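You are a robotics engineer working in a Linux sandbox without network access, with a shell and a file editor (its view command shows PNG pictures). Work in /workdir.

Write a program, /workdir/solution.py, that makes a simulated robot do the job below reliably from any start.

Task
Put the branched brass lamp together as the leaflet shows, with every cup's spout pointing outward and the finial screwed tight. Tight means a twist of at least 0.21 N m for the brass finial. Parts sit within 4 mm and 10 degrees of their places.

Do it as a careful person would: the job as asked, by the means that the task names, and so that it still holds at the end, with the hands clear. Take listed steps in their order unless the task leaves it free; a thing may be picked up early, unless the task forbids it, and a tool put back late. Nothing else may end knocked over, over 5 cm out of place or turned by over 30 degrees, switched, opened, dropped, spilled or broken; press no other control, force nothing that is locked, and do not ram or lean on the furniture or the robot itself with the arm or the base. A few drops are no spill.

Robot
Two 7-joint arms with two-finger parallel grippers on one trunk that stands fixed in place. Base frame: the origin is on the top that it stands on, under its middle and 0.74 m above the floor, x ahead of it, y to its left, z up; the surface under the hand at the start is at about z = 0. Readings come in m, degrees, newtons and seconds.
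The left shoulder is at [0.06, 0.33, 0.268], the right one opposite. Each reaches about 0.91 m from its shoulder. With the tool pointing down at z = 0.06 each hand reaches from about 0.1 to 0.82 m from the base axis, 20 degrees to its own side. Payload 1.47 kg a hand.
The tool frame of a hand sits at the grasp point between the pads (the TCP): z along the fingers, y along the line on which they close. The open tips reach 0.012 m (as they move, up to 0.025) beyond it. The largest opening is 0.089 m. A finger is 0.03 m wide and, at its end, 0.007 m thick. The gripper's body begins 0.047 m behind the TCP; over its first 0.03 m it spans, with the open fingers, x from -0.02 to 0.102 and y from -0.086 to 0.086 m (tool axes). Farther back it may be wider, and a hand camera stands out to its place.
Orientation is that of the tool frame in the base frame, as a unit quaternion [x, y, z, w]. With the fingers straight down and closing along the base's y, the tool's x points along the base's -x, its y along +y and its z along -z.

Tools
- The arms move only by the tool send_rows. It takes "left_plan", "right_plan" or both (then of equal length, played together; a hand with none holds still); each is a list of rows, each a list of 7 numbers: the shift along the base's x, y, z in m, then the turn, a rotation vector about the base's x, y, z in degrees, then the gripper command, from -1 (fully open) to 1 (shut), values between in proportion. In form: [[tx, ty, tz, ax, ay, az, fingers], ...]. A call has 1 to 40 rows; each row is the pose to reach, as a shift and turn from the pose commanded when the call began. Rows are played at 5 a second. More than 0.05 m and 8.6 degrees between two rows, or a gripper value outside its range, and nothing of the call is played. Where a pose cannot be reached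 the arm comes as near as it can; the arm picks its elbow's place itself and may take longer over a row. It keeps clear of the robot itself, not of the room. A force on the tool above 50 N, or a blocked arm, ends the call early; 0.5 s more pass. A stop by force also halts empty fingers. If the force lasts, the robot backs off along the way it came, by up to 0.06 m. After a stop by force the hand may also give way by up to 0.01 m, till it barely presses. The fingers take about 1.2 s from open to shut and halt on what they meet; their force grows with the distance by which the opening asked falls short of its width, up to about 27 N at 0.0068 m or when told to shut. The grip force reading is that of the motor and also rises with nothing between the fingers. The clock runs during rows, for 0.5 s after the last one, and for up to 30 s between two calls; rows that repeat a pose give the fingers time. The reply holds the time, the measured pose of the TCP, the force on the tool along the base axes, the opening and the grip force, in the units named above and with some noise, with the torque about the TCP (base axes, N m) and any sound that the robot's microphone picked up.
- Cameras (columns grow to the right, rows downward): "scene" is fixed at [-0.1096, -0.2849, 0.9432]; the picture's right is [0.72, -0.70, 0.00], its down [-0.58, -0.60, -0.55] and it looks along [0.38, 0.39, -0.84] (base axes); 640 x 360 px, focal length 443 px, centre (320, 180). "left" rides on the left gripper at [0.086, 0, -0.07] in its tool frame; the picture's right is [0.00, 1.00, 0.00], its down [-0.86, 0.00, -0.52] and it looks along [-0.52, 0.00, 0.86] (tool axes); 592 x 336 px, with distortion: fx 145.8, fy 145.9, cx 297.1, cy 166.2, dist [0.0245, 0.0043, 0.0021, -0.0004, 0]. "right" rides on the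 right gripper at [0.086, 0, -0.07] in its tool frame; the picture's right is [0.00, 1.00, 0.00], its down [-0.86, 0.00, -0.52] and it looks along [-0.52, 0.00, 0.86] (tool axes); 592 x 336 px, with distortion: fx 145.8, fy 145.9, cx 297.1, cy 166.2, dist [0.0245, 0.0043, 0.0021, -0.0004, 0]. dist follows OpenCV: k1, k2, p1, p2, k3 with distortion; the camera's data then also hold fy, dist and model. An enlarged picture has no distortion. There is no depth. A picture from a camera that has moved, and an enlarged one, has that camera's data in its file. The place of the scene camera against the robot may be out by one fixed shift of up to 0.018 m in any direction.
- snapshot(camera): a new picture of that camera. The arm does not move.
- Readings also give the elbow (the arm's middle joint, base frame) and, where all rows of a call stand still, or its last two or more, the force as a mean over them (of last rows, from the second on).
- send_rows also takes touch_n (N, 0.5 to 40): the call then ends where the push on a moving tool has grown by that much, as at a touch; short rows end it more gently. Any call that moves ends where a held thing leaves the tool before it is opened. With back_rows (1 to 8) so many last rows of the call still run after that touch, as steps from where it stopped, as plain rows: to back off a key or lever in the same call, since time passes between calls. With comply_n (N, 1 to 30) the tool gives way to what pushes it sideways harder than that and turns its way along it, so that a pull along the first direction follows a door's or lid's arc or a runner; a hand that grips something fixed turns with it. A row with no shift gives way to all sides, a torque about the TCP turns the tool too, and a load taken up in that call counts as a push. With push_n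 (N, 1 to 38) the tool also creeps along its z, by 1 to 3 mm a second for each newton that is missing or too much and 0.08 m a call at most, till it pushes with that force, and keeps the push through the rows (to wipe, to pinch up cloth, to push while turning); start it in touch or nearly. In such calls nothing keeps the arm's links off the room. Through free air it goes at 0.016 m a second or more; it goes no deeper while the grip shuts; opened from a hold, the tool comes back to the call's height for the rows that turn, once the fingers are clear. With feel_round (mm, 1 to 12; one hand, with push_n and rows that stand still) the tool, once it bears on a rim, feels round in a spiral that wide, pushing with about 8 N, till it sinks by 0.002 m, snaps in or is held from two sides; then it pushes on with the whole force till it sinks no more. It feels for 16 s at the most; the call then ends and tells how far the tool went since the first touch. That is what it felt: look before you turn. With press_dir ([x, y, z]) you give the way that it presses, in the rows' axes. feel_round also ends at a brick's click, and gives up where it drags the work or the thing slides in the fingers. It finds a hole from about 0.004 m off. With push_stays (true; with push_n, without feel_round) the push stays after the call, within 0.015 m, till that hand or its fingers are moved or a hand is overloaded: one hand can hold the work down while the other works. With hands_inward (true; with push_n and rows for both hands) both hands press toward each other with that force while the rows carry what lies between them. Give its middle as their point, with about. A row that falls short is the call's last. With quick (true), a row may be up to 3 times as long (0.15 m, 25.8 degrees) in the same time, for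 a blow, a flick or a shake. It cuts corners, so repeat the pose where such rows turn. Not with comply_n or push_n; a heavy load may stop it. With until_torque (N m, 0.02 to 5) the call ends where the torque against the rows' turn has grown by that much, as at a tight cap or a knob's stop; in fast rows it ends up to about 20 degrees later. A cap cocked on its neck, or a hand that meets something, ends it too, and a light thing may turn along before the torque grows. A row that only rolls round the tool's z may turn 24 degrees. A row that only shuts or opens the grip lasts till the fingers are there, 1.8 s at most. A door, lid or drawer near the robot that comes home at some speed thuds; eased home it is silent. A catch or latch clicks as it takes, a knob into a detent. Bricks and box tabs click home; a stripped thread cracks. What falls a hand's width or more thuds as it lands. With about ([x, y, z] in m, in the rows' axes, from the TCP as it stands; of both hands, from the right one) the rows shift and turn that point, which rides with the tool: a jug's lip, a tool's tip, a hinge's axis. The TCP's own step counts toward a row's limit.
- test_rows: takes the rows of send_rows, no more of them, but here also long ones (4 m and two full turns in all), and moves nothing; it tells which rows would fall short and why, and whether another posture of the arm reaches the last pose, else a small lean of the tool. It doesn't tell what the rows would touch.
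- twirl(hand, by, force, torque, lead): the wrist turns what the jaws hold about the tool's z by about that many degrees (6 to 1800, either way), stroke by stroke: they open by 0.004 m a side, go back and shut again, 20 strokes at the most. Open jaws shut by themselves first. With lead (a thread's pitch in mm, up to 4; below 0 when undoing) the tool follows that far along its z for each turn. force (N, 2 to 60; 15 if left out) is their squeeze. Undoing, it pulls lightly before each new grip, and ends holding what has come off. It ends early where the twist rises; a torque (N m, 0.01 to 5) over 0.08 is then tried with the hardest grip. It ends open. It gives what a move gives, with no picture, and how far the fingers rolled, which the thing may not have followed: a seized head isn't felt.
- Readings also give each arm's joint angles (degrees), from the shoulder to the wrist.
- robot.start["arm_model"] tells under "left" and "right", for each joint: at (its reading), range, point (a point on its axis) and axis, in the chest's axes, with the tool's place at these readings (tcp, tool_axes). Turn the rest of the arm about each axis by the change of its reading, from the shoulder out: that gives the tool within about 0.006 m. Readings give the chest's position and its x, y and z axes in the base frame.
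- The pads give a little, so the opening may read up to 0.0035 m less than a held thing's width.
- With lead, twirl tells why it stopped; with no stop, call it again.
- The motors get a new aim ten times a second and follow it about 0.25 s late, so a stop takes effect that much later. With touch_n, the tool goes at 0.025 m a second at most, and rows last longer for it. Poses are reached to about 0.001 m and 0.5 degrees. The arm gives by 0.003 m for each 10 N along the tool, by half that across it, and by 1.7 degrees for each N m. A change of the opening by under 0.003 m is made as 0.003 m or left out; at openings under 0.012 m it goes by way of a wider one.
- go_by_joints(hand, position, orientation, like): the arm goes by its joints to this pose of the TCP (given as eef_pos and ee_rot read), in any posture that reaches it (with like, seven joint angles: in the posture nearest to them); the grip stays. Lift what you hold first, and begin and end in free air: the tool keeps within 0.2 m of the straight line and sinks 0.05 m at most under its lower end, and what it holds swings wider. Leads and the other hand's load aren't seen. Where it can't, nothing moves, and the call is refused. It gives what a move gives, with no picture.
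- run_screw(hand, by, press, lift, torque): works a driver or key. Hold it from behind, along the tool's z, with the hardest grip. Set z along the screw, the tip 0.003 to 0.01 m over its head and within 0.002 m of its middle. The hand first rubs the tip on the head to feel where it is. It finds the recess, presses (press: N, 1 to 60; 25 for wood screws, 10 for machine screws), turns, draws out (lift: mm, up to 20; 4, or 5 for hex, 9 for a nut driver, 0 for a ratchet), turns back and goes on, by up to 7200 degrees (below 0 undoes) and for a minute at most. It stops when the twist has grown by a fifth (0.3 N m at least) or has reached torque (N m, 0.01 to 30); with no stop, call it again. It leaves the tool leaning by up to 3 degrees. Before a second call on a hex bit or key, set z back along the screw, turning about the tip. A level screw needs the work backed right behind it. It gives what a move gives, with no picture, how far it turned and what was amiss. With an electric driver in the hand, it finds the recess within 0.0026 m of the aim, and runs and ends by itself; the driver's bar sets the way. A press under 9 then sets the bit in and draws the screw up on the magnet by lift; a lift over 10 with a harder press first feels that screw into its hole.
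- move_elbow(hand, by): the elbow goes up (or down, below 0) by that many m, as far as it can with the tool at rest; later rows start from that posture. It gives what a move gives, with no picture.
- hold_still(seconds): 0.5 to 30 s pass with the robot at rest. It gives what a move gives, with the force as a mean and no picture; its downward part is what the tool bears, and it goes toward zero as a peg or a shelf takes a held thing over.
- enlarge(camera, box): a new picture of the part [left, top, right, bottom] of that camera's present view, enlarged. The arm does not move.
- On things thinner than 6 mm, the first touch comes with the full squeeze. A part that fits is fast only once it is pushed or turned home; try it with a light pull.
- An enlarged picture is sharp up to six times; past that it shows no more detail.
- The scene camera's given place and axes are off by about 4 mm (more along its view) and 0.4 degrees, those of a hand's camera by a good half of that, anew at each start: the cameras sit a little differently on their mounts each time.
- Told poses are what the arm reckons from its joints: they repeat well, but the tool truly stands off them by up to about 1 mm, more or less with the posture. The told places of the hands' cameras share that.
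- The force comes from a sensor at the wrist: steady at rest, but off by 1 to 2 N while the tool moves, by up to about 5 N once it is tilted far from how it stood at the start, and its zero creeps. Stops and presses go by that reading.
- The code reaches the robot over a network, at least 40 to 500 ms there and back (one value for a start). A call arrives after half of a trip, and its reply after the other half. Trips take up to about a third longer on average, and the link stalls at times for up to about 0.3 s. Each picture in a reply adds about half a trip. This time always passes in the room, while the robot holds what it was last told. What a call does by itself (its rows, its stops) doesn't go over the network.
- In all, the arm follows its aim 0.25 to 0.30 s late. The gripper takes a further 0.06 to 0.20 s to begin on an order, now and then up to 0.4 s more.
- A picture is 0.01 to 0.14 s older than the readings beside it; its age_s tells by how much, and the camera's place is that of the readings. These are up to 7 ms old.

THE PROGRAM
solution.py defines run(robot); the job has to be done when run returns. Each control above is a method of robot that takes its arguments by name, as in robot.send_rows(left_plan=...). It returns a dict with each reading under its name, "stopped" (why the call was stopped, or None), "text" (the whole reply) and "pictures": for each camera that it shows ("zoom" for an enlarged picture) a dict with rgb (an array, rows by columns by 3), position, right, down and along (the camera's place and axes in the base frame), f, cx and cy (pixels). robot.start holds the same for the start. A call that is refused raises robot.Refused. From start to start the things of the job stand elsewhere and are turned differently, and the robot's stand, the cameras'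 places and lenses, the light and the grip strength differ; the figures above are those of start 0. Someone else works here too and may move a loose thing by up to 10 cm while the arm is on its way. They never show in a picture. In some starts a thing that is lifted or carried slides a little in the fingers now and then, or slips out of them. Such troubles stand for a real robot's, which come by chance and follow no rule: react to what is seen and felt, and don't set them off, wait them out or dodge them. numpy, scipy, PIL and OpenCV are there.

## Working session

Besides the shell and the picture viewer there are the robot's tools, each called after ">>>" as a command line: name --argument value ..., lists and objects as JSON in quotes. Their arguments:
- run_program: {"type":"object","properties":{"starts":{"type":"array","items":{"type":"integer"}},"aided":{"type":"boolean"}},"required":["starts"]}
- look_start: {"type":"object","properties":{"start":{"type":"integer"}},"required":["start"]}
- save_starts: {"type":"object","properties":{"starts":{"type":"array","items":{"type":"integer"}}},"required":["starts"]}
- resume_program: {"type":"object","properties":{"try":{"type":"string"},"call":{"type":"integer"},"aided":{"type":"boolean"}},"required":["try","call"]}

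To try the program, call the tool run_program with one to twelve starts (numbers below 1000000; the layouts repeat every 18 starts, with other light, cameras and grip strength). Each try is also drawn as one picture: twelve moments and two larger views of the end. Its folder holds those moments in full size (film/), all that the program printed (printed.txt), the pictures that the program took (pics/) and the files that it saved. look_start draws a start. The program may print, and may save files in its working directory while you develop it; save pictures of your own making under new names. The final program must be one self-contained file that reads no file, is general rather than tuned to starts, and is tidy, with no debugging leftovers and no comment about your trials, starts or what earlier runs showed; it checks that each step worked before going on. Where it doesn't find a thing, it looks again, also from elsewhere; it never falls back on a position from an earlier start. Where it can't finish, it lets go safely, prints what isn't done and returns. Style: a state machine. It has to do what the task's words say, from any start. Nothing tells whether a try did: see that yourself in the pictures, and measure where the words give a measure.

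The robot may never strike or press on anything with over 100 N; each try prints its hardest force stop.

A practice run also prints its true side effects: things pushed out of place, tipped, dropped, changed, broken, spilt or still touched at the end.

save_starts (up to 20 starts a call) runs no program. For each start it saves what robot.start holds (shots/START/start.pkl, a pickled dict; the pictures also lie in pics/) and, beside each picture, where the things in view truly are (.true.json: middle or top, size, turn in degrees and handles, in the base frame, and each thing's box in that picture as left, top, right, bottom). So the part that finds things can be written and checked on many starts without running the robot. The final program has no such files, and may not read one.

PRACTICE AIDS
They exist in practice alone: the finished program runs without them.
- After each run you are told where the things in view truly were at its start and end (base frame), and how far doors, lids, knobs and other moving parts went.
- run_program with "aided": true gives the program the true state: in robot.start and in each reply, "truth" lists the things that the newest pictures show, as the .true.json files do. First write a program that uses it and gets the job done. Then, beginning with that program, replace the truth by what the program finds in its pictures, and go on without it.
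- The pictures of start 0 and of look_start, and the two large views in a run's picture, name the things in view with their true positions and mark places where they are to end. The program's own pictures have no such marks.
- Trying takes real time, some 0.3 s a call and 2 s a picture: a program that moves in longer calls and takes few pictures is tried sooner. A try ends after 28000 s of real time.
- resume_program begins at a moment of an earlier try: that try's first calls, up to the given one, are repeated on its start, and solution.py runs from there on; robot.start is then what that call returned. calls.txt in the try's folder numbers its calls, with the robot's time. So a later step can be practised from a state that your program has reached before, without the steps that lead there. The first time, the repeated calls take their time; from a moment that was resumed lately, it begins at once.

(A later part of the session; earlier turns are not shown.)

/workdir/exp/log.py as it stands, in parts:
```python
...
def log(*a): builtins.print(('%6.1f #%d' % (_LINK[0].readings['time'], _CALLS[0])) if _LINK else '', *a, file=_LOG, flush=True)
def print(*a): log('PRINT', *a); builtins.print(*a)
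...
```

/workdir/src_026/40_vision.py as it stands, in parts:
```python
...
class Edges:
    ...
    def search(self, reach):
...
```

>>> run_program --starts '[67,68,69,70,71,72,73,74,75,76,77,78]'

```text
start 67: the program ran to its end; ended at 1350 s after 833 calls; force stops 0; side effects: none; picture: runs/027_start67/film.png
truly, at the start (base frame, m): brass lamp foot middle [0.257, 0.038, 0.118], turned -88.0 degrees; thick brass stem middle [0.385, 0.22, 0.029], turned -90.0 degrees; brass hub middle [0.388, 0.315, 0.014], turned -90.0 degrees; slim brass stem middle [0.388, 0.405, 0.034], turned -90.0 degrees; wide brass ring middle [0.28, 0.212, 0.011], turned -90.0 degrees; brass oil dish middle [0.372, -0.2, 0.016], turned -90.0 degrees; small brass bead middle [0.388, -0.305, 0.012], turned -90.0 degrees; lamp arm middle [0.208, -0.442, 0.019], turned -41.0 degrees; oil cup middle [0.21, -0.245, 0.02], turned 0.0 degrees; lamp arm middle [0.304, -0.102, 0.018], turned -165.0 degrees; oil cup middle [0.21, -0.172, 0.02], turned 0.0 degrees; lamp arm middle [0.282, -0.393, 0.027], turned -90.0 degrees; oil cup middle [0.277, -0.21, 0.02], turned 0.0 degrees; lamp arm middle [0.34, 0.156, 0.018], turned -165.0 degrees; oil cup middle [0.21, 0.285, 0.02], turned 0.0 degrees; lamp arm middle [0.253, 0.394, 0.025], turned -107.0 degrees
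truly, at the end (base frame, m): brass lamp foot middle [0.257, 0.038, 0.118], turned -88.0 degrees; thick brass stem middle [0.257, 0.038, 0.065], turned 179.0 degrees; brass hub middle [0.257, 0.037, 0.1], turned -106.0 degrees; slim brass stem middle [0.257, 0.038, 0.14], turned -106.0 degrees; wide brass ring middle [0.258, 0.037, 0.177], turned -166.0 degrees; brass oil dish middle [0.257, 0.038, 0.196], turned -51.0 degrees; small brass bead middle [0.257, 0.037, 0.216], turned -46.0 degrees; lamp arm middle [0.213, 0.082, 0.116], turned 134.0 degrees; oil cup middle [0.185, 0.112, 0.139], turned 132.0 degrees; lamp arm middle [0.239, -0.023, 0.116], turned -106.0 degrees; oil cup middle [0.329, -0.038, 0.139], turned -46.0 degrees; lamp arm middle [0.317, 0.052, 0.116], turned 14.0 degrees; oil cup middle [0.286, 0.137, 0.139], turned 69.0 degrees; lamp arm middle [0.274, 0.097, 0.116], turned 74.0 degrees; oil cup middle [0.156, 0.013, 0.139], turned -165.0 degrees; lamp arm middle [0.3, -0.008, 0.116], turned -46.0 degrees
The lamp is put together and its finial is tight.

start 68: the program ran to its end; ended at 1223 s after 942 calls; force stops 0; side effects: none; picture: runs/027_start68/film.png
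truly, at the start (base frame, m): brass lamp foot middle [0.269, -0.004, 0.118], turned -92.0 degrees; thick brass stem middle [0.385, 0.22, 0.029], turned -90.0 degrees; brass hub middle [0.388, 0.315, 0.014], turned -90.0 degrees; slim brass stem middle [0.388, 0.405, 0.034], turned -90.0 degrees; wide brass ring middle [0.28, 0.212, 0.011], turned -90.0 degrees; brass oil dish middle [0.366, -0.185, 0.016], turned -91.0 degrees; small brass bead middle [0.38, -0.29, 0.012], turned -91.0 degrees; lamp arm middle [0.14, -0.429, 0.009], turned -4.0 degrees; oil cup middle [0.204, -0.227, 0.02], turned -1.0 degrees; lamp arm middle [0.337, -0.44, 0.019], turned -104.0 degrees; oil cup middle [0.205, -0.154, 0.02], turned -1.0 degrees; lamp arm middle [0.457, -0.375, 0.018], turned -65.0 degrees; oil cup middle [0.271, -0.194, 0.02], turned -1.0 degrees; lamp arm middle [0.372, 0.137, 0.018], turned -7.0 degrees; oil cup middle [0.21, 0.285, 0.02], turned 0.0 degrees; lamp arm middle [0.265, 0.387, 0.034], turned 90.0 degrees
truly, at the end (base frame, m): brass lamp foot middle [0.269, -0.004, 0.118], turned -92.0 degrees; thick brass stem middle [0.27, -0.004, 0.065], turned -122.0 degrees; brass hub middle [0.269, -0.004, 0.1], turned -91.0 degrees; slim brass stem middle [0.269, -0.004, 0.14], turned -91.0 degrees; wide brass ring middle [0.27, -0.004, 0.177], turned -135.0 degrees; brass oil dish middle [0.269, -0.003, 0.196], turned -81.0 degrees; small brass bead middle [0.269, -0.004, 0.216], turned -43.0 degrees; lamp arm middle [0.215, -0.035, 0.116], turned -151.0 degrees; oil cup middle [0.27, 0.1, 0.139], turned 87.0 degrees; lamp arm middle [0.27, 0.058, 0.116], turned 89.0 degrees; oil cup middle [0.358, -0.056, 0.139], turned -30.0 degrees; lamp arm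 middle [0.268, -0.066, 0.116], turned -91.0 degrees; oil cup middle [0.359, 0.047, 0.139], turned 31.0 degrees; lamp arm middle [0.323, 0.027, 0.116], turned 29.0 degrees; oil cup middle [0.18, 0.049, 0.139], turned 148.0 degrees; lamp arm middle [0.323, -0.036, 0.116], turned -31.0 degrees
pick: the fingers missed the bead
The lamp is put together and its finial is tight.

start 69: the program ran to its end; ended at 1183 s after 844 calls; force stops 0; side effects: none; picture: runs/027_start69/film.png
truly, at the start (base frame, m): brass lamp foot middle [0.324, 0.037, 0.118], turned -85.0 degrees; thick brass stem middle [0.435, 0.22, 0.029], turned -90.0 degrees; brass hub middle [0.438, 0.315, 0.014], turned -90.0 degrees; slim brass stem middle [0.438, 0.405, 0.034], turned -90.0 degrees; wide brass ring middle [0.33, 0.212, 0.011], turned -90.0 degrees; brass oil dish middle [0.421, -0.194, 0.016], turned -100.0 degrees; small brass bead middle [0.419, -0.3, 0.012], turned -100.0 degrees; lamp arm middle [0.244, -0.319, 0.024], turned 106.0 degrees; oil cup middle [0.254, -0.211, 0.02], turned -10.0 degrees; lamp arm middle [0.395, -0.425, 0.019], turned -165.0 degrees; oil cup middle [0.266, -0.139, 0.02], turned -10.0 degrees; lamp arm middle [0.49, -0.358, 0.018], turned 123.0 degrees; oil cup middle [0.326, -0.188, 0.02], turned -10.0 degrees; lamp arm middle [0.182, 0.221, 0.018], turned 75.0 degrees; oil cup middle [0.26, 0.285, 0.02], turned 0.0 degrees; lamp arm middle [0.228, 0.449, 0.014], turned -32.0 degrees
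truly, at the end (base frame, m): brass lamp foot middle [0.324, 0.037, 0.118], turned -85.0 degrees; thick brass stem middle [0.324, 0.037, 0.065], turned 1.0 degrees; brass hub middle [0.323, 0.037, 0.1], turned -75.0 degrees; slim brass stem middle [0.324, 0.037, 0.14], turned -92.0 degrees; wide brass ring middle [0.324, 0.037, 0.177], turned -142.0 degrees; brass oil dish middle [0.324, 0.038, 0.196], turned -96.0 degrees; small brass bead middle [0.324, 0.038, 0.216], turned -69.0 degrees; oil cup middle [0.223, 0.064, 0.139], turned 164.0 degrees; lamp arm middle [0.339, -0.024, 0.116], turned -75.0 degrees; oil cup middle [0.397, 0.11, 0.139], turned 45.0 degrees; lamp arm middle [0.263, 0.053, 0.116], turned 165.0 degrees; oil cup middle [0.297, 0.137, 0.139], turned 104.0 degrees; oil cup middle [0.25, -0.037, 0.139], turned -135.0 degrees; lamp arm middle [0.384, 0.02, 0.116], turned -15.0 degrees; oil cup middle [0.423, 0.01, 0.139], turned -16.0 degrees; lamp arm middle [0.279, -0.007, 0.116], turned -135.0 degrees
The lamp is put together and its finial is tight.

start 70: the program ran to its end; ended at 1657 s after 1237 calls; force stops 0; side effects: none; picture: runs/027_start70/film.png
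truly, at the start (base frame, m): brass lamp foot middle [0.354, 0.091, 0.118], turned -79.0 degrees; thick brass stem middle [0.452, 0.252, 0.029], turned -89.0 degrees; brass hub middle [0.453, 0.347, 0.014], turned -89.0 degrees; slim brass stem middle [0.451, 0.437, 0.034], turned -89.0 degrees; wide brass ring middle [0.348, 0.241, 0.011], turned -89.0 degrees; brass oil dish middle [0.422, -0.15, 0.016], turned -90.0 degrees; small brass bead middle [0.438, -0.255, 0.012], turned -90.0 degrees; lamp arm middle [0.265, -0.297, 0.034], turned -90.0 degrees; oil cup middle [0.26, -0.195, 0.02], turned 0.0 degrees; lamp arm middle [0.376, -0.421, 0.018], turned 139.0 degrees; oil cup middle [0.26, -0.122, 0.02], turned 0.0 degrees; lamp arm middle [0.187, -0.269, 0.019], turned -161.0 degrees; oil cup middle [0.327, -0.16, 0.02], turned 0.0 degrees; lamp arm middle [0.308, 0.498, 0.022], turned 14.0 degrees; oil cup middle [0.276, 0.313, 0.02], turned 1.0 degrees; lamp arm middle [0.208, 0.287, 0.018], turned -70.0 degrees
truly, at the end (base frame, m): brass lamp foot middle [0.354, 0.091, 0.118], turned -79.0 degrees; thick brass stem middle [0.354, 0.091, 0.065], turned -73.0 degrees; brass hub middle [0.353, 0.091, 0.1], turned 46.0 degrees; slim brass stem middle [0.353, 0.091, 0.14], turned -82.0 degrees; wide brass ring middle [0.354, 0.091, 0.177], turned -151.0 degrees; brass oil dish middle [0.353, 0.091, 0.196], turned -98.0 degrees; small brass bead middle [0.354, 0.091, 0.216], turned -75.0 degrees; lamp arm middle [0.413, 0.075, 0.116], turned -14.0 degrees; oil cup middle [0.253, 0.117, 0.139], turned 165.0 degrees; lamp arm middle [0.336, 0.151, 0.116], turned 106.0 degrees; lamp arm middle [0.396, 0.135, 0.116], turned 46.0 degrees; oil cup middle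 [0.325, 0.191, 0.139], turned 103.0 degrees; lamp arm middle [0.309, 0.046, 0.116], turned -134.0 degrees; oil cup middle [0.28, 0.017, 0.139], turned -134.0 degrees; lamp arm middle [0.369, 0.03, 0.116], turned -74.0 degrees; oil cup middle [0.425, 0.165, 0.139], turned 45.0 degrees
pick: the right hand fell short of its goal
pick: the cup slipped
the cup is not where it was put
carry: go_by_joints was refused: it found no way there; nothing moved
carry: go_by_joints was refused: it found no way there; nothing moved
The lamp is put together and its finial is tight.

start 71: the program ran to its end; ended at 1193 s after 877 calls; force stops 0; side effects: none; picture: runs/027_start71/film.png
truly, at the start (base frame, m): brass lamp foot middle [0.288, 0.014, 0.118], turned -115.0 degrees; thick brass stem middle [0.401, 0.216, 0.029], turned -90.0 degrees; brass hub middle [0.404, 0.311, 0.014], turned -90.0 degrees; slim brass stem middle [0.404, 0.401, 0.034], turned -90.0 degrees; wide brass ring middle [0.296, 0.208, 0.011], turned -90.0 degrees; brass oil dish middle [0.38, -0.171, 0.016], turned -92.0 degrees; small brass bead middle [0.393, -0.276, 0.012], turned -92.0 degrees; lamp arm middle [0.466, -0.273, 0.019], turned -25.0 degrees; oil cup middle [0.217, -0.211, 0.02], turned -2.0 degrees; lamp arm middle [0.094, -0.208, 0.018], turned -2.0 degrees; oil cup middle [0.219, -0.138, 0.02], turned -2.0 degrees; lamp arm middle [0.394, -0.376, 0.017], turned 168.0 degrees; oil cup middle [0.285, -0.178, 0.02], turned -2.0 degrees; lamp arm middle [0.472, 0.356, 0.018], turned 75.0 degrees; oil cup middle [0.226, 0.281, 0.02], turned 0.0 degrees; lamp arm middle [0.354, 0.495, 0.018], turned -141.0 degrees
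truly, at the end (base frame, m): brass lamp foot middle [0.288, 0.014, 0.118], turned -115.0 degrees; thick brass stem middle [0.287, 0.014, 0.065], turned 15.0 degrees; brass hub middle [0.287, 0.013, 0.1], turned 29.0 degrees; slim brass stem middle [0.288, 0.013, 0.14], turned -91.0 degrees; wide brass ring middle [0.288, 0.013, 0.177], turned -157.0 degrees; brass oil dish middle [0.287, 0.013, 0.196], turned -96.0 degrees; small brass bead middle [0.288, 0.014, 0.216], turned -78.0 degrees; lamp arm middle [0.288, 0.075, 0.116], turned 89.0 degrees; oil cup middle [0.199, 0.067, 0.139], turned 149.0 degrees; lamp arm middle [0.286, -0.05, 0.116], turned -91.0 degrees; oil cup middle [0.378, 0.063, 0.139], turned 28.0 degrees; lamp arm middle [0.234, 0.045, 0.116], turned 149.0 degrees; oil cup middle [0.376, -0.042, 0.139], turned -31.0 degrees; lamp arm middle [0.342, 0.043, 0.116], turned 29.0 degrees; oil cup middle [0.196, -0.037, 0.139], turned -149.0 degrees; lamp arm middle [0.34, -0.02, 0.116], turned -31.0 degrees
The lamp is put together and its finial is tight.

start 72: the program ran to its end; ended at 1390 s after 1011 calls; force stops 0; side effects: none; picture: runs/027_start72/film.png
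truly, at the start (base frame, m): brass lamp foot middle [0.304, 0.119, 0.118], turned -111.0 degrees; thick brass stem middle [0.435, 0.32, 0.029], turned -90.0 degrees; brass hub middle [0.438, 0.415, 0.014], turned -90.0 degrees; slim brass stem middle [0.438, 0.505, 0.034], turned -90.0 degrees; wide brass ring middle [0.33, 0.312, 0.011], turned -90.0 degrees; brass oil dish middle [0.422, -0.1, 0.016], turned -90.0 degrees; small brass bead middle [0.438, -0.205, 0.012], turned -90.0 degrees; lamp arm middle [0.239, -0.29, 0.014], turned 158.0 degrees; oil cup middle [0.26, -0.145, 0.02], turned 0.0 degrees; lamp arm middle [0.44, -0.018, 0.018], turned 178.0 degrees; oil cup middle [0.26, -0.072, 0.02], turned 0.0 degrees; lamp arm middle [0.337, -0.279, 0.035], turned 84.0 degrees; oil cup middle [0.327, -0.11, 0.02], turned 0.0 degrees; lamp arm middle [0.458, 0.229, 0.018], turned -109.0 degrees; oil cup middle [0.26, 0.385, 0.02], turned 0.0 degrees; lamp arm middle [0.348, 0.614, 0.009], turned -39.0 degrees
truly, at the end (base frame, m): brass lamp foot middle [0.304, 0.118, 0.118], turned -111.0 degrees; thick brass stem middle [0.304, 0.118, 0.065], turned -165.0 degrees; brass hub middle [0.303, 0.118, 0.1], turned -179.0 degrees; slim brass stem middle [0.303, 0.118, 0.14], turned -89.0 degrees; wide brass ring middle [0.304, 0.118, 0.177], turned -171.0 degrees; brass oil dish middle [0.304, 0.119, 0.196], turned -96.0 degrees; small brass bead middle [0.304, 0.119, 0.216], turned -49.0 degrees; lamp arm middle [0.241, 0.117, 0.116], turned -179.0 degrees; oil cup middle [0.199, 0.115, 0.139], turned -179.0 degrees; lamp arm middle [0.273, 0.063, 0.116], turned -119.0 degrees; oil cup middle [0.357, 0.029, 0.139], turned -58.0 degrees; oil cup middle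 [0.253, 0.027, 0.139], turned -116.0 degrees; lamp arm middle [0.335, 0.064, 0.116], turned -59.0 degrees; oil cup middle [0.25, 0.207, 0.139], turned 122.0 degrees; lamp arm middle [0.271, 0.171, 0.116], turned 121.0 degrees; oil cup middle [0.407, 0.121, 0.139], turned 1.0 degrees
pick: the bead is not where it was
The lamp is put together and its finial is tight.

start 73: the program ran to its end; ended at 1655 s after 1166 calls; force stops 0; side effects: none; picture: runs/027_start73/film.png
truly, at the start (base frame, m): brass lamp foot middle [0.295, -0.07, 0.118], turned -55.0 degrees; thick brass stem middle [0.435, 0.12, 0.029], turned -90.0 degrees; brass hub middle [0.438, 0.215, 0.014], turned -90.0 degrees; slim brass stem middle [0.438, 0.305, 0.034], turned -90.0 degrees; wide brass ring middle [0.33, 0.112, 0.011], turned -90.0 degrees; brass oil dish middle [0.398, -0.293, 0.016], turned -86.0 degrees; small brass bead middle [0.422, -0.397, 0.012], turned -86.0 degrees; lamp arm middle [0.525, -0.427, 0.018], turned 147.0 degrees; lamp arm middle [0.268, -0.519, 0.021], turned 149.0 degrees; lamp arm middle [0.382, -0.56, 0.018], turned -125.0 degrees; oil cup middle [0.305, -0.31, 0.02], turned 4.0 degrees; lamp arm middle [0.225, 0.364, 0.027], turned -112.0 degrees; oil cup middle [0.26, 0.185, 0.02], turned 0.0 degrees; lamp arm middle [0.531, 0.291, 0.018], turned 151.0 degrees; oil cup middle [0.26, 0.112, 0.02], turned 0.0 degrees; lamp arm middle [0.162, 0.122, 0.018], turned 105.0 degrees
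truly, at the end (base frame, m): brass lamp foot middle [0.295, -0.07, 0.118], turned -55.0 degrees; thick brass stem middle [0.295, -0.07, 0.065], turned 0.0 degrees; brass hub middle [0.295, -0.069, 0.1], turned 30.0 degrees; slim brass stem middle [0.295, -0.069, 0.14], turned -144.0 degrees; wide brass ring middle [0.296, -0.07, 0.177], turned -62.0 degrees; brass oil dish middle [0.295, -0.07, 0.196], turned -82.0 degrees; small brass bead middle [0.295, -0.07, 0.216], turned -7.0 degrees; lamp arm middle [0.295, -0.007, 0.116], turned 90.0 degrees; oil cup middle [0.205, -0.018, 0.139], turned 149.0 degrees; lamp arm middle [0.241, -0.038, 0.116], turned 150.0 degrees; lamp arm middle [0.241, -0.101, 0.116], turned -150.0 degrees; oil cup middle [0.294, 0.034, 0.139], turned 90.0 degrees; lamp arm middle [0.295, -0.132, 0.116], turned -90.0 degrees; oil cup middle [0.206, -0.122, 0.139], turned -149.0 degrees; lamp arm middle [0.349, -0.038, 0.116], turned 30.0 degrees; oil cup middle [0.296, -0.173, 0.139], turned -89.0 degrees
pick: the cup slipped
pick: the ring slipped
pick: the fingers missed the ring
The lamp is put together and its finial is tight.

start 74: the program ran to its end; ended at 1153 s after 844 calls; force stops 0; side effects: none; picture: runs/027_start74/film.png
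truly, at the start (base frame, m): brass lamp foot middle [0.31, 0.11, 0.118], turned -76.0 degrees; thick brass stem middle [0.435, 0.27, 0.029], turned -90.0 degrees; brass hub middle [0.438, 0.365, 0.014], turned -90.0 degrees; slim brass stem middle [0.438, 0.455, 0.034], turned -90.0 degrees; wide brass ring middle [0.33, 0.262, 0.011], turned -90.0 degrees; brass oil dish middle [0.422, -0.15, 0.016], turned -90.0 degrees; small brass bead middle [0.438, -0.255, 0.012], turned -90.0 degrees; lamp arm middle [0.238, -0.336, 0.014], turned -25.0 degrees; oil cup middle [0.26, -0.195, 0.02], turned 0.0 degrees; lamp arm middle [0.298, -0.042, 0.018], turned -22.0 degrees; oil cup middle [0.26, -0.122, 0.02], turned 0.0 degrees; lamp arm middle [0.369, -0.337, 0.022], turned -127.0 degrees; oil cup middle [0.327, -0.16, 0.02], turned 0.0 degrees; lamp arm middle [0.187, 0.491, 0.019], turned -174.0 degrees; oil cup middle [0.26, 0.335, 0.02], turned 0.0 degrees; lamp arm middle [0.362, 0.416, 0.026], turned 59.0 degrees
truly, at the end (base frame, m): brass lamp foot middle [0.31, 0.11, 0.118], turned -76.0 degrees; thick brass stem middle [0.311, 0.11, 0.065], turned -22.0 degrees; brass hub middle [0.311, 0.11, 0.1], turned -149.0 degrees; slim brass stem middle [0.311, 0.11, 0.14], turned -91.0 degrees; wide brass ring middle [0.311, 0.11, 0.177], turned -171.0 degrees; brass oil dish middle [0.311, 0.11, 0.196], turned -96.0 degrees; small brass bead middle [0.311, 0.109, 0.216], turned -75.0 degrees; lamp arm middle [0.256, 0.14, 0.116], turned 151.0 degrees; oil cup middle [0.222, 0.056, 0.139], turned -149.0 degrees; lamp arm middle [0.365, 0.08, 0.116], turned -29.0 degrees; oil cup middle [0.308, 0.214, 0.139], turned 90.0 degrees; lamp arm middle [0.257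, 0.078, 0.116], turned -149.0 degrees; oil cup middle [0.22, 0.16, 0.139], turned 151.0 degrees; lamp arm middle [0.309, 0.172, 0.116], turned 91.0 degrees; oil cup middle [0.312, 0.006, 0.139], turned -87.0 degrees; lamp arm middle [0.364, 0.142, 0.116], turned 31.0 degrees
The lamp is put together and its finial is tight.

start 75: the program ran to its end; ended at 1610 s after 1000 calls; force stops 0; side effects: none; picture: runs/027_start75/film.png
truly, at the start (base frame, m): brass lamp foot middle [0.328, -0.012, 0.118], turned -83.0 degrees; thick brass stem middle [0.442, 0.158, 0.029], turned -88.0 degrees; brass hub middle [0.442, 0.253, 0.014], turned -88.0 degrees; slim brass stem middle [0.439, 0.343, 0.034], turned -88.0 degrees; wide brass ring middle [0.338, 0.147, 0.011], turned -88.0 degrees; brass oil dish middle [0.381, -0.231, 0.016], turned -83.0 degrees; small brass bead middle [0.409, -0.333, 0.012], turned -83.0 degrees; lamp arm middle [0.366, -0.506, 0.009], turned -19.0 degrees; oil cup middle [0.226, -0.295, 0.02], turned 7.0 degrees; lamp arm middle [0.292, -0.39, 0.034], turned -83.0 degrees; oil cup middle [0.217, -0.223, 0.02], turned 7.0 degrees; lamp arm middle [0.51, -0.408, 0.018], turned -141.0 degrees; oil cup middle [0.288, -0.252, 0.02], turned 7.0 degrees; lamp arm middle [0.506, 0.426, 0.018], turned -165.0 degrees; oil cup middle [0.266, 0.217, 0.02], turned 2.0 degrees; lamp arm middle [0.189, 0.356, 0.019], turned -166.0 degrees
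truly, at the end (base frame, m): brass lamp foot middle [0.328, -0.012, 0.118], turned -83.0 degrees; thick brass stem middle [0.328, -0.013, 0.065], turned 3.0 degrees; brass hub middle [0.327, -0.013, 0.1], turned 30.0 degrees; slim brass stem middle [0.327, -0.013, 0.14], turned -88.0 degrees; wide brass ring middle [0.328, -0.012, 0.177], turned -142.0 degrees; brass oil dish middle [0.328, -0.011, 0.196], turned -67.0 degrees; small brass bead middle [0.328, -0.012, 0.216], turned 8.0 degrees; lamp arm middle [0.273, 0.018, 0.116], turned 150.0 degrees; oil cup middle [0.237, 0.038, 0.139], turned 151.0 degrees; lamp arm middle [0.381, -0.044, 0.116], turned -30.0 degrees; oil cup middle [0.238, -0.065, 0.139], turned -149.0 degrees; lamp arm middle [0.381, 0.019, 0.116], turned 30.0 degrees; oil cup middle [0.327, 0.091, 0.139], turned 91.0 degrees; lamp arm middle [0.327, 0.05, 0.116], turned 90.0 degrees; oil cup middle [0.328, -0.116, 0.139], turned -89.0 degrees; lamp arm middle [0.273, -0.044, 0.116], turned -150.0 degrees
pick: the ring slipped
The lamp is put together and its finial is tight.

start 76: the program ran to its end; ended at 1561 s after 957 calls; force stops 0; side effects: none; picture: runs/027_start76/film.png
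truly, at the start (base frame, m): brass lamp foot middle [0.309, 0.018, 0.118], turned -90.0 degrees; thick brass stem middle [0.366, 0.202, 0.029], turned -97.0 degrees; brass hub middle [0.38, 0.296, 0.014], turned -97.0 degrees; slim brass stem middle [0.39, 0.385, 0.034], turned -97.0 degrees; wide brass ring middle [0.261, 0.206, 0.011], turned -97.0 degrees; brass oil dish middle [0.36, -0.173, 0.016], turned -93.0 degrees; small brass bead middle [0.371, -0.279, 0.012], turned -93.0 degrees; lamp arm middle [0.175, -0.308, 0.032], turned -67.0 degrees; oil cup middle [0.196, -0.209, 0.02], turned -3.0 degrees; lamp arm middle [0.246, -0.314, 0.034], turned -93.0 degrees; oil cup middle [0.2, -0.136, 0.02], turned -3.0 degrees; lamp arm middle [0.431, -0.416, 0.018], turned 14.0 degrees; oil cup middle [0.265, -0.178, 0.02], turned -3.0 degrees; lamp arm middle [0.216, 0.387, 0.034], turned 83.0 degrees; oil cup middle [0.2, 0.286, 0.02], turned -7.0 degrees; lamp arm middle [0.362, 0.401, 0.013], turned 63.0 degrees
truly, at the end (base frame, m): brass lamp foot middle [0.309, 0.018, 0.118], turned -90.0 degrees; thick brass stem middle [0.309, 0.017, 0.065], turned -21.0 degrees; brass hub middle [0.309, 0.017, 0.1], turned -26.0 degrees; slim brass stem middle [0.309, 0.017, 0.14], turned -95.0 degrees; wide brass ring middle [0.31, 0.018, 0.177], turned -157.0 degrees; brass oil dish middle [0.31, 0.018, 0.196], turned -50.0 degrees; small brass bead middle [0.309, 0.018, 0.216], turned -79.0 degrees; lamp arm middle [0.313, -0.045, 0.116], turned -86.0 degrees; oil cup middle [0.303, 0.12, 0.139], turned 93.0 degrees; lamp arm middle [0.365, -0.011, 0.116], turned -26.0 degrees; oil cup middle [0.402, -0.029, 0.139], turned -25.0 degrees; lamp arm middle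 [0.305, 0.079, 0.116], turned 94.0 degrees; oil cup middle [0.396, 0.074, 0.139], turned 35.0 degrees; lamp arm middle [0.361, 0.051, 0.116], turned 34.0 degrees; oil cup middle [0.223, -0.04, 0.139], turned -145.0 degrees; lamp arm middle [0.257, -0.018, 0.116], turned -146.0 degrees
carry: go_by_joints was refused: it found no way there; nothing moved
The lamp is put together and its finial is tight.

start 77: the program ran to its end; ended at 1232 s after 868 calls; force stops 0; side effects: none; picture: runs/027_start77/film.png
truly, at the start (base frame, m): brass lamp foot middle [0.308, 0.04, 0.118], turned -70.0 degrees; thick brass stem middle [0.434, 0.265, 0.029], turned -88.0 degrees; brass hub middle [0.434, 0.36, 0.014], turned -88.0 degrees; slim brass stem middle [0.431, 0.45, 0.034], turned -88.0 degrees; wide brass ring middle [0.33, 0.253, 0.011], turned -88.0 degrees; brass oil dish middle [0.422, -0.15, 0.016], turned -90.0 degrees; small brass bead middle [0.438, -0.255, 0.012], turned -90.0 degrees; lamp arm middle [0.536, -0.283, 0.018], turned 128.0 degrees; oil cup middle [0.26, -0.195, 0.02], turned 0.0 degrees; lamp arm middle [0.247, -0.304, 0.025], turned 58.0 degrees; oil cup middle [0.26, -0.122, 0.02], turned 0.0 degrees; lamp arm middle [0.438, -0.007, 0.018], turned -92.0 degrees; oil cup middle [0.327, -0.16, 0.02], turned 0.0 degrees; lamp arm middle [0.284, 0.511, 0.018], turned 2.0 degrees; oil cup middle [0.257, 0.324, 0.02], turned 2.0 degrees; lamp arm middle [0.418, 0.548, 0.018], turned -53.0 degrees
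truly, at the end (base frame, m): brass lamp foot middle [0.308, 0.04, 0.118], turned -70.0 degrees; thick brass stem middle [0.308, 0.04, 0.065], turned 3.0 degrees; brass hub middle [0.308, 0.04, 0.1], turned -104.0 degrees; slim brass stem middle [0.307, 0.04, 0.14], turned -86.0 degrees; wide brass ring middle [0.309, 0.039, 0.177], turned -133.0 degrees; brass oil dish middle [0.308, 0.04, 0.196], turned -96.0 degrees; small brass bead middle [0.308, 0.04, 0.216], turned -76.0 degrees; lamp arm middle [0.323, 0.101, 0.116], turned 76.0 degrees; oil cup middle [0.334, 0.14, 0.139], turned 75.0 degrees; lamp arm middle [0.263, 0.084, 0.116], turned 136.0 degrees; oil cup middle [0.382, -0.032, 0.139], turned -49.0 degrees; lamp arm middle [0.292, -0.02, 0.116], turned -104.0 degrees; oil cup middle [0.408, 0.068, 0.139], turned 16.0 degrees; lamp arm middle [0.248, 0.023, 0.116], turned -164.0 degrees; oil cup middle [0.234, 0.113, 0.139], turned 137.0 degrees; lamp arm middle [0.368, 0.057, 0.116], turned 16.0 degrees
The lamp is put together and its finial is tight.

start 78: the program ran to its end; ended at 1396 s after 1163 calls; force stops 0; side effects: none; picture: runs/027_start78/film.png
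truly, at the start (base frame, m): brass lamp foot middle [0.28, 0.015, 0.118], turned -106.0 degrees; thick brass stem middle [0.386, 0.218, 0.029], turned -90.0 degrees; brass hub middle [0.389, 0.313, 0.014], turned -90.0 degrees; slim brass stem middle [0.389, 0.403, 0.034], turned -90.0 degrees; wide brass ring middle [0.281, 0.21, 0.011], turned -90.0 degrees; brass oil dish middle [0.372, -0.196, 0.016], turned -88.0 degrees; small brass bead middle [0.392, -0.3, 0.012], turned -88.0 degrees; lamp arm middle [0.129, -0.19, 0.018], turned -95.0 degrees; oil cup middle [0.212, -0.247, 0.02], turned 2.0 degrees; lamp arm middle [0.485, -0.373, 0.018], turned -79.0 degrees; oil cup middle [0.209, -0.174, 0.02], turned 2.0 degrees; lamp arm middle [0.207, -0.434, 0.022], turned -47.0 degrees; oil cup middle [0.278, -0.209, 0.02], turned 2.0 degrees; lamp arm middle [0.174, 0.473, 0.018], turned 11.0 degrees; oil cup middle [0.212, 0.283, 0.02], turned 0.0 degrees; lamp arm middle [0.466, 0.448, 0.018], turned -106.0 degrees
truly, at the end (base frame, m): brass lamp foot middle [0.28, 0.015, 0.118], turned -106.0 degrees; thick brass stem middle [0.28, 0.014, 0.065], turned 1.0 degrees; brass hub middle [0.28, 0.016, 0.1], turned -76.0 degrees; slim brass stem middle [0.28, 0.015, 0.14], turned -93.0 degrees; wide brass ring middle [0.281, 0.015, 0.177], turned -135.0 degrees; brass oil dish middle [0.28, 0.015, 0.196], turned -69.0 degrees; small brass bead middle [0.28, 0.015, 0.216], turned 4.0 degrees; lamp arm middle [0.324, 0.059, 0.116], turned 44.0 degrees; oil cup middle [0.18, 0.044, 0.139], turned 160.0 degrees; lamp arm middle [0.34, -0.001, 0.116], turned -16.0 degrees; oil cup middle [0.38, -0.013, 0.139], turned -16.0 degrees; lamp arm middle [0.264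, 0.076, 0.116], turned 104.0 degrees; oil cup middle [0.253, 0.116, 0.139], turned 105.0 degrees; lamp arm middle [0.22, 0.032, 0.116], turned 164.0 degrees; oil cup middle [0.206, -0.057, 0.139], turned -136.0 degrees; lamp arm middle [0.235, -0.028, 0.116], turned -136.0 degrees
choose: no arm is in sight
choose: no arm is in sight
carry: go_by_joints was refused: it found no way there; nothing moved
carry: the cup slipped
The lamp is put together and its finial is tight.
```

```bash
cd /workdir; cat > t28.py <<'EOF'
import glob,re,collections,sys,numpy as np
for run in sys.argv[1:]:
    C=collections.defaultdict(list)
    for f in sorted(glob.glob(f'runs/{run}*/log.txt')):
        cur=None
        for l in open(f):
            m=re.search(r'STATE (plug|thread) (\w+) ([a-z ]+) \d+ cpu.*lean (\S+) az (\S+)',l)
            if m: cur=[]; C[m.group(3)].append(cur)
            m=re.search(r' entry off \[([^\]]*)\].* short (\S+)',l)
            if m: cur.append(1)
    print(run,{k:dict(sorted(collections.Counter(len(c) for c in v).items())) for k,v in C.items()})
EOF
python3 t28.py 026 027; for s in 68 70 78; do echo == $s; grep -E '^ *[0-9]+\.[0-9] #' runs/027_start$s/log.txt | grep -B6 -A3 'PRINT' | cut -c1-200 | grep -v 'STATE let_go' | head -70; done
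```

```text
026 {'thick stem': {1: 10, 3: 1, 6: 1}, 'hub': {1: 12}, 'slim stem': {1: 12}, 'arm': {0: 4, 1: 55, 2: 14, 3: 2, 7: 1, 19: 1}, 'cup': {1: 72, 2: 2}, 'ring': {1: 6, 5: 4, 6: 2}, 'dish': {1: 11, 4: 1}, 'bead': {1: 11, 5: 1}, 'finial': {0: 3, 1: 12}}
027 {'thick stem': {0: 1, 1: 11, 2: 1}, 'hub': {0: 1, 1: 12}, 'slim stem': {1: 12}, 'arm': {0: 2, 1: 68, 2: 1, 3: 3}, 'cup': {0: 1, 1: 68, 2: 3, 5: 1}, 'ring': {1: 8, 2: 4}, 'dish': {0: 3, 1: 10, 2: 2}, 'bead': {1: 7, 2: 5}, 'finial': {0: 1, 1: 12}}
== 68
 831.9 #686    fit dish [118] found 0.94 n 135 [267.6   0.6 193.9] moved [-4.8  1.9 -2.1] [-0.1  0.  71.9]
 831.9 #686 STATE choose left dish 18 cpu 0.2 
 831.9 #686 STATE pick right bead 18 cpu 1.6 price 1.7 lean 0 az 45 q [  7.  -2.  -0. 159.  -0.  23. -38.] at [ 378.9 -290.8   12. ] tilt 0 hold 0
 850.5 #695    fit bead [119] found 0.91 n 90 [ 379.7 -290.9   11.5] moved [ 0.9 -0.1 -0.5] [ 0.  -0.  -0.2]
 850.5 #695    fit tray [119] found 0.97 n 86 [ 291.6 -264.7   12.2] moved [-1.  -0.1  0. ] [0.1 0.2 0.2]
 850.5 #695    fit finial [119] found 0.98 n 51 [ 378.6 -361.4   34.6] moved [ 0.7 -3.   0.1] [-0.   0.1  0.2]
 855.9 #698 PRINT pick: the fingers missed the bead
 855.9 #698 STATE recover right bead 18 cpu 0.3 
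 857.5 #699    call hold_still {'seconds': 1} [ 378.8 -291.9   30.5] F [0.4, -0.5, 0.0] M [0.11, 0.06, 0.01] w 0.0 |  
 862.5 #701 STATE survey right bead 18 cpu 0.0 
--
1213.1 #939    fit cup [148, 144, 149] found 0.82 n 320 [178.3  48.6 136.7] moved [-0.9 -0.3 -2.4] [-0.5 -1.2 -2.1]
1213.1 #939    fit ring [144, 148, 149] found 0.00 n 0 [268.7  -4.6 175.8] moved [0. 0. 0.] [0. 0. 0.]
1213.1 #939    fit dish [148, 144, 149] found 0.94 n 342 [271.6  -1.  194.3] moved [-0.4 -0.7  0.5] [ 0.2 -0.6 -0. ]
1213.1 #939    fit bead [144, 148, 149] found 0.92 n 111 [268.5  -4.4 216.2] moved [-0.1 -0.2  0.7] [-0.  -0.1 -0.2]
1213.1 #939    fit finial [148, 144, 149] found 0.92 n 390 [268.4  -3.9 253.3] moved [-0.4 -2.2 -0.5] [-0.2  0.2  2.3]
1213.1 #939 STATE choose right finial 20 cpu 7.0 
1223.1 #942 PRINT The lamp is put together and its finial is tight.
== 70
 493.7 #368    seated off [0.2 0.4 0.9] [-0.2 -0.1 -0.2] short 0.0 F [-0.1  0.1  0.7] M [-0.04 -0.04  0.01]
 493.7 #369    regard arm 60 found 0.91 n 179 grip [ 1.2  0.  16.6] moved [ 0.2 -0.1 -0.2] [-0.2  0.   0.1] w 22.3
 497.1 #372    fit arm [61] found 0.94 n 172 [336.  151.5 117.1] moved [ 0.3  0.8 -0.3] [-2.8 -0.6 -0. ]
 497.1 #372 STATE choose right arm 9 cpu 0.1 
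 497.1 #372 STATE pick right arm 9 cpu 3.6 price 6.1 lean 44 az 71 q [ 64. -10.   1. 169. -17.  65.   3.] at [ 185.6 -268.3   19.8] tilt 10 hold 0
 510.9 #377 PRINT pick: the right hand fell short of its goal
 510.9 #377 STATE recover right arm 9 cpu 0.7 
 512.5 #378    call hold_still {'seconds': 1} [ 141.5 -272.2  283.7] F [-0.3, -0.5, 0.3] M [0.07, -0.03, 0.04] w 0.0338 |  
 517.2 #380 STATE survey right arm 9 cpu 0.0 
--
 789.0 #613    fit cup [99] found 0.74 n 179 [268.9 307.6  18.7] moved [-7.5 -4.7 -0.8] [   0.1    0.4 -116.9]
 789.0 #613    fit cup [99] found 0.72 n 203 [270.1 307.2  18.6] moved [-6.4 -5.1 -0.9] [  0.1   0.3 -99.2]
 789.0 #613    fit cup [99] found 0.61 n 198 [274.2 307.7  19.4] moved [-2.3 -4.6 -0.1] [ -0.1   0.2 -59.8]
 789.0 #613    fit cup [99] found 0.77 n 185 [276.1 311.7  19.3] moved [-0.4 -0.5 -0.2] [-0.1 -0.  -2.5]
 789.0 #613    fit tray [99] found 0.73 n 146 [365.5 349.4  12.6] moved [ 0.6 -0.1  0.2] [0.  0.1 0.2]
 797.5 #617    call send_rows {} [276.  314.   99.5] F [-0.3, 0.1, 0.2] M [-0.01, -0.05, -0.01] w 0.0245 | row 6: the held thing left the tool 
 797.5 #617 PRINT pick: the cup slipped
 797.5 #617 STATE recover left cup 13 cpu 0.6 
 799.2 #618    call hold_still {'seconds': 1} [276.  314.   99.5] F [-0.4, 0.0, 0.0] M [-0.01, -0.07, 0.0] w 0.0 |  
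 804.4 #620 STATE survey left cup 13 cpu 0.0 
--
1014.0 #788    fit cup [123] found 0.28 n 217 [175.8  25.9  16.9] moved [-9.7 -0.5  2.8] [ -35.    56.7 -131.8]
1014.0 #788    fit cup [123] found 0.27 n 212 [177.5  23.7  15.9] moved [-8.  -2.7  1.8] [-28.   41.7 -98.3]
1014.0 #788    fit cup [123] found 0.32 n 212 [180.5  24.4  14.6] moved [-5.  -2.1  0.5] [-25.3  32.9 -74.2]
1014.0 #788    fit cup [123] found 0.32 n 210 [181.2  24.6  14.3] moved [-4.3 -1.9  0.2] [-22.2  31.2 -75.1]
1014.0 #788    fit cup [123] found 0.27 n 210 [185.9  21.9  13.7] moved [ 0.4 -4.6 -0.4] [ -7.5  12.6 -20.7]
1014.0 #788    fit cup [123] found 0.34 n 211 [184.   26.6  15.7] moved [-1.5  0.1  1.6] [-7.3 -5.5  1.1]
1014.0 #788 PRINT the cup is not where it was put
1014.0 #788 STATE survey right cup 15 cpu 11.1 
1071.0 #873    fit ring [130, 131, 129] found 0.83 n 221 [347.2 241.8  11.4] moved [-0.4  0.2 -0.1] [-0.1 -0.  -0.3]
1071.0 #873    fit dish [127, 131, 124] found 0.99 n 456 [ 425.5 -147.    17.7] moved [ 0.2 -0.4  0.6] [0.1 0.1 0.1]
--
1094.5 #878    fit cup [132] found 0.62 n 231 [186.5  11.6  10.4] moved [-4.3 -4.7 -0.3] [-68.5  80.9 -60.3]
1094.5 #878    fit cup [132] found 0.63 n 239 [188.2  11.1   8.1] moved [-2.6 -5.1 -2.6] [-48.7  56.4 -41.6]
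1094.5 #878    fit cup [132] found 0.71 n 207 [190.3  12.    6.3] moved [-0.6 -4.2 -4.5] [-32.1  35.8 -26.1]
1094.5 #878    fit cup [132] found 0.85 n 204 [193.3  14.6   6.8] moved [ 2.4 -1.6 -4. ] [-4.8  2.4 -0.5]
1103.2 #883    regard cup 133 found 0.94 n 189 grip [-8.7 -0.  20.3] moved [-1.3 -0.   2. ] [-0.8 -0.4 -2.8] w 39.6
1103.2 #883 STATE carry left cup 15 cpu 0.6 
1106.2 #885 PRINT carry: go_by_joints was refused: it found no way there; nothing moved
1106.2 #885 STATE recover left cup 15 cpu 0.2 
1108.1 #886    call hold_still {'seconds': 1} [188.7 -13.8 308.9] F [-0.3, -0.1, -1.4] M [0.08, 0.01, -0.07] w 0.0396 |  
1111.6 #893    regard cup 134 found 0.93 n 189 grip [-9.1 -0.1 20.7] moved [-0.4 -0.1  0.4] [-0.3 -0.1 -0.7] w 39.6
1111.6 #893 STATE carry left cup 15 cpu 0.2 
1111.6 #894 PRINT carry: go_by_joints was refused: it found no way there; nothing moved
1111.6 #894 STATE recover left cup 15 cpu 0.2 
1115.6 #895    call hold_still {'seconds': 1} [181.  -22.1 368.4] F [-0.3, 0.2, -1.1] M [0.02, -0.01, -0.06] w 0.0396 |  
1115.6 #901    regard cup 135 found 0.93 n 189 grip [-9.2 -0.1 20.8] moved [-0.1 -0.   0.1] [-0.1 -0.  -0.2] w 39.6
--
1644.4 #1234    fit cup [179, 175, 180] found 0.80 n 479 [279.3  16.9 135.6] moved [1.2 0.8 0. ] [ 1.1 -1.   0. ]
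1644.4 #1234    fit ring [179, 180, 175] found 0.00 n 0 [352.6  91.2 175.8] moved [0. 0. 0.] [0. 0. 0.]
1644.4 #1234    fit dish [179, 180, 175] found 0.90 n 265 [356.6  92.7 194.9] moved [ 0.3  0.4 -0.8] [ 0.4 -0.  -0.2]
1644.4 #1234    fit bead [179, 180, 175] found 0.88 n 129 [353.7  90.8 216.2] moved [ 0.2 -0.7  0.2] [ 0.1 -0.5  0.1]
1644.4 #1234    fit finial [179, 180, 175] found 0.91 n 284 [353.4  90.7 255.1] moved [-0.1  0.3 -0.1] [ 0.6  0.1 -1.1]
1644.4 #1234 STATE choose right finial 20 cpu 6.7 
1657.0 #1237 PRINT The lamp is put together and its finial is tight.
== 78
 469.3 #395    call send_rows {'touch_n': 3} [345.2  86.4 148.9] F [0.2, -0.7, -0.1] M [0.06, 0.06, 0.03] w 0.0228 | row 6: TOUCH 
 470.2 #396    seated off [ 0.2 -0.3  0.2] [-0.1 -0.2  0.3] short 0.0 F [ 0.4 -0.9  2.1] M [-0.01  0.13  0.04]
 470.2 #397    regard arm 62 found 0.89 n 190 grip [ 0.5 -0.  16. ] moved [ 0.   0.  -0.2] [ 0.3  0.3 -0.4] w 22.8
 473.5 #400    fit arm [63] found 0.90 n 176 [325.   59.6 117.1] moved [ 0.4  0.6 -0.7] [-1.9  1.8  0.1]
 473.5 #400 STATE choose right arm 9 cpu 0.1 
 473.5 #400 PRINT choose: no arm is in sight
 473.5 #400 STATE survey right arm 9 cpu 0.0 
 513.3 #484    fit cup [70, 69, 71] found 0.94 n 393 [277.8 278.2  19.9] moved [ 0.1 -0.1 -0.3] [ 0.   0.  -0.1]
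 513.3 #484    fit cup [70, 69, 71] found 0.92 n 395 [277.8 278.1  19.7] moved [ 0.1 -0.1 -0.5] [ 0.1  0.  -0.1]
--
 513.3 #484    fit arm [66, 70, 67] found 0.95 n 465 [338.9  -0.6 116.4] moved [-0.7  0.3 -0.8] [0.  0.3 0. ]
 513.3 #484    fit arm [66, 70, 67] found 0.96 n 407 [234.1 -27.  116.6] moved [-0.3  1.3 -0.1] [ 0.3  0.  -0. ]
 513.3 #484    fit arm [70, 66, 71] found 0.96 n 381 [218.8  33.  116.4] moved [ 0.7  0.5 -1.1] [-0.3  0.2  0.6]
 513.3 #484    fit arm [70, 66, 71] found 0.94 n 427 [323.7  59.7 116.7] moved [ 0.4  0.1 -0.3] [ 0.1  0.1 -0.3]
 513.3 #484    fit arm [70, 66, 71] found 0.21 n 379 [265.7  72.5 115.6] moved [ 2.7 -3.1 -2.2] [ 0.3  0.3 -1.3]
 513.3 #484 STATE choose right arm 9 cpu 13.2 
 513.3 #484 PRINT choose: no arm is in sight
 513.3 #484 STATE survey right arm 9 cpu 0.0 
 566.5 #568    fit cup [77, 74, 76] found 0.91 n 334 [278.4 278.5  20.4] moved [0.6 0.3 0.2] [0.  0.1 0.7]
 566.5 #568    fit cup [77, 74, 76] found 0.91 n 335 [278.4 278.5  20.5] moved [0.7 0.3 0.3] [0.  0.2 0.9]
--
 779.9 #726    fit cup [111] found 0.82 n 167 [ 205.2 -253.5   19.1] moved [-5.4 -6.4 -0.2] [  -0.1    0.1 -112.6]
 779.9 #726    fit cup [111] found 0.73 n 189 [ 209.2 -253.1   19. ] moved [-1.4 -5.9 -0.2] [ -0.    0.  -63.5]
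 779.9 #726    fit cup [111] found 0.79 n 180 [ 211.1 -251.    19.1] moved [ 0.5 -3.8 -0.1] [ -0.1   0.  -29.3]
 779.9 #726    fit tray [111] found 0.89 n 209 [ 303.2 -279.8   12.8] moved [ 0.6 -1.5 -0.3] [-0.1  0.  -0. ]
 787.9 #731    regard cup 112 found 0.90 n 209 grip [-8.6  0.1 15.8] moved [-0.5  0.1  0.8] [0.5 0.1 1.8] w 41.7
 787.9 #731 STATE carry left cup 14 cpu 2.0 
 792.4 #733 PRINT carry: go_by_joints was refused: it found no way there; nothing moved
 792.4 #733 STATE recover left cup 14 cpu 1.2 
 794.0 #734    call hold_still {'seconds': 1} [ 215.9 -240.5  451.8] F [-1.3, 1.2, -0.9] M [-0.23, -0.15, 0.09] w 0.0417 |  
 794.0 #740    regard cup 113 found 0.93 n 215 grip [-8.6  0.  15.9] moved [-0.1 -0.   0.1] [ 0.8 -0.4  1.9] w 41.7
--
 823.2 #764    fit cup [118] found 0.75 n 189 [209.2 279.7  18.8] moved [-1.7 -2.9 -0.6] [ -0.1   0.1 -40.8]
 823.2 #764    fit cup [118] found 0.84 n 186 [210.7 282.2  19. ] moved [-0.2 -0.4 -0.4] [ 0.  -0.  -6.4]
 823.2 #764    fit tray [118] found 0.84 n 191 [301.7 317.4  12.6] moved [ 0.7 -0.  -0.2] [ 0.   0.1 -0. ]
 830.7 #769    regard cup 119 found 0.97 n 183 grip [-8.1  0.  16.4] moved [-0.2  0.   1.3] [-0.2  0.   0.3] w 39.9
 830.7 #769 STATE carry left cup 15 cpu 0.7 
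 832.6 #770    call send_rows {} [217.  279.9 259.5] F [-0.7, 1.0, -0.5] M [-0.17, -0.05, 0.07] w 0.0 | row 6: the held thing left the tool {'heard': 'thud'}
 832.6 #770 PRINT carry: the cup slipped
 832.6 #770 STATE recover left cup 15 cpu 0.2 
 834.2 #771    call hold_still {'seconds': 1} [217.2 279.8 259.2] F [-0.7, 0.9, -0.4] M [-0.15, -0.06, 0.06] w 0.0 |  
 838.9 #773 STATE survey left cup 15 cpu 0.0 
--
1386.3 #1160    fit cup [168, 172, 169] found 0.91 n 368 [204.2 -56.3 138. ] moved [ 0.7  1.8 -2. ] [ 1.5 -1.4 -2.6]
1386.3 #1160    fit ring [172, 168, 173] found 0.00 n 0 [278.8  16.2 176.1] moved [0. 0. 0.] [0. 0. 0.]
1386.3 #1160    fit dish [172, 168, 173] found 0.95 n 327 [281.5  18.9 194.8] moved [ 0.  -0.5 -0.2] [ 0.5 -0.3  0. ]
1386.3 #1160    fit bead [172, 168, 173] found 0.92 n 115 [279.8  15.4 216.7] moved [ 0.  -0.8  1. ] [-0.2  0.3  0.7]
1386.3 #1160    fit finial [172, 168, 173] found 0.93 n 369 [279.1  15.7 253.7] moved [-0.3 -2.3 -0.2] [0.  0.3 0. ]
1386.3 #1160 STATE choose right finial 20 cpu 6.2 
1395.6 #1163 PRINT The lamp is put together and its finial is tight.
```

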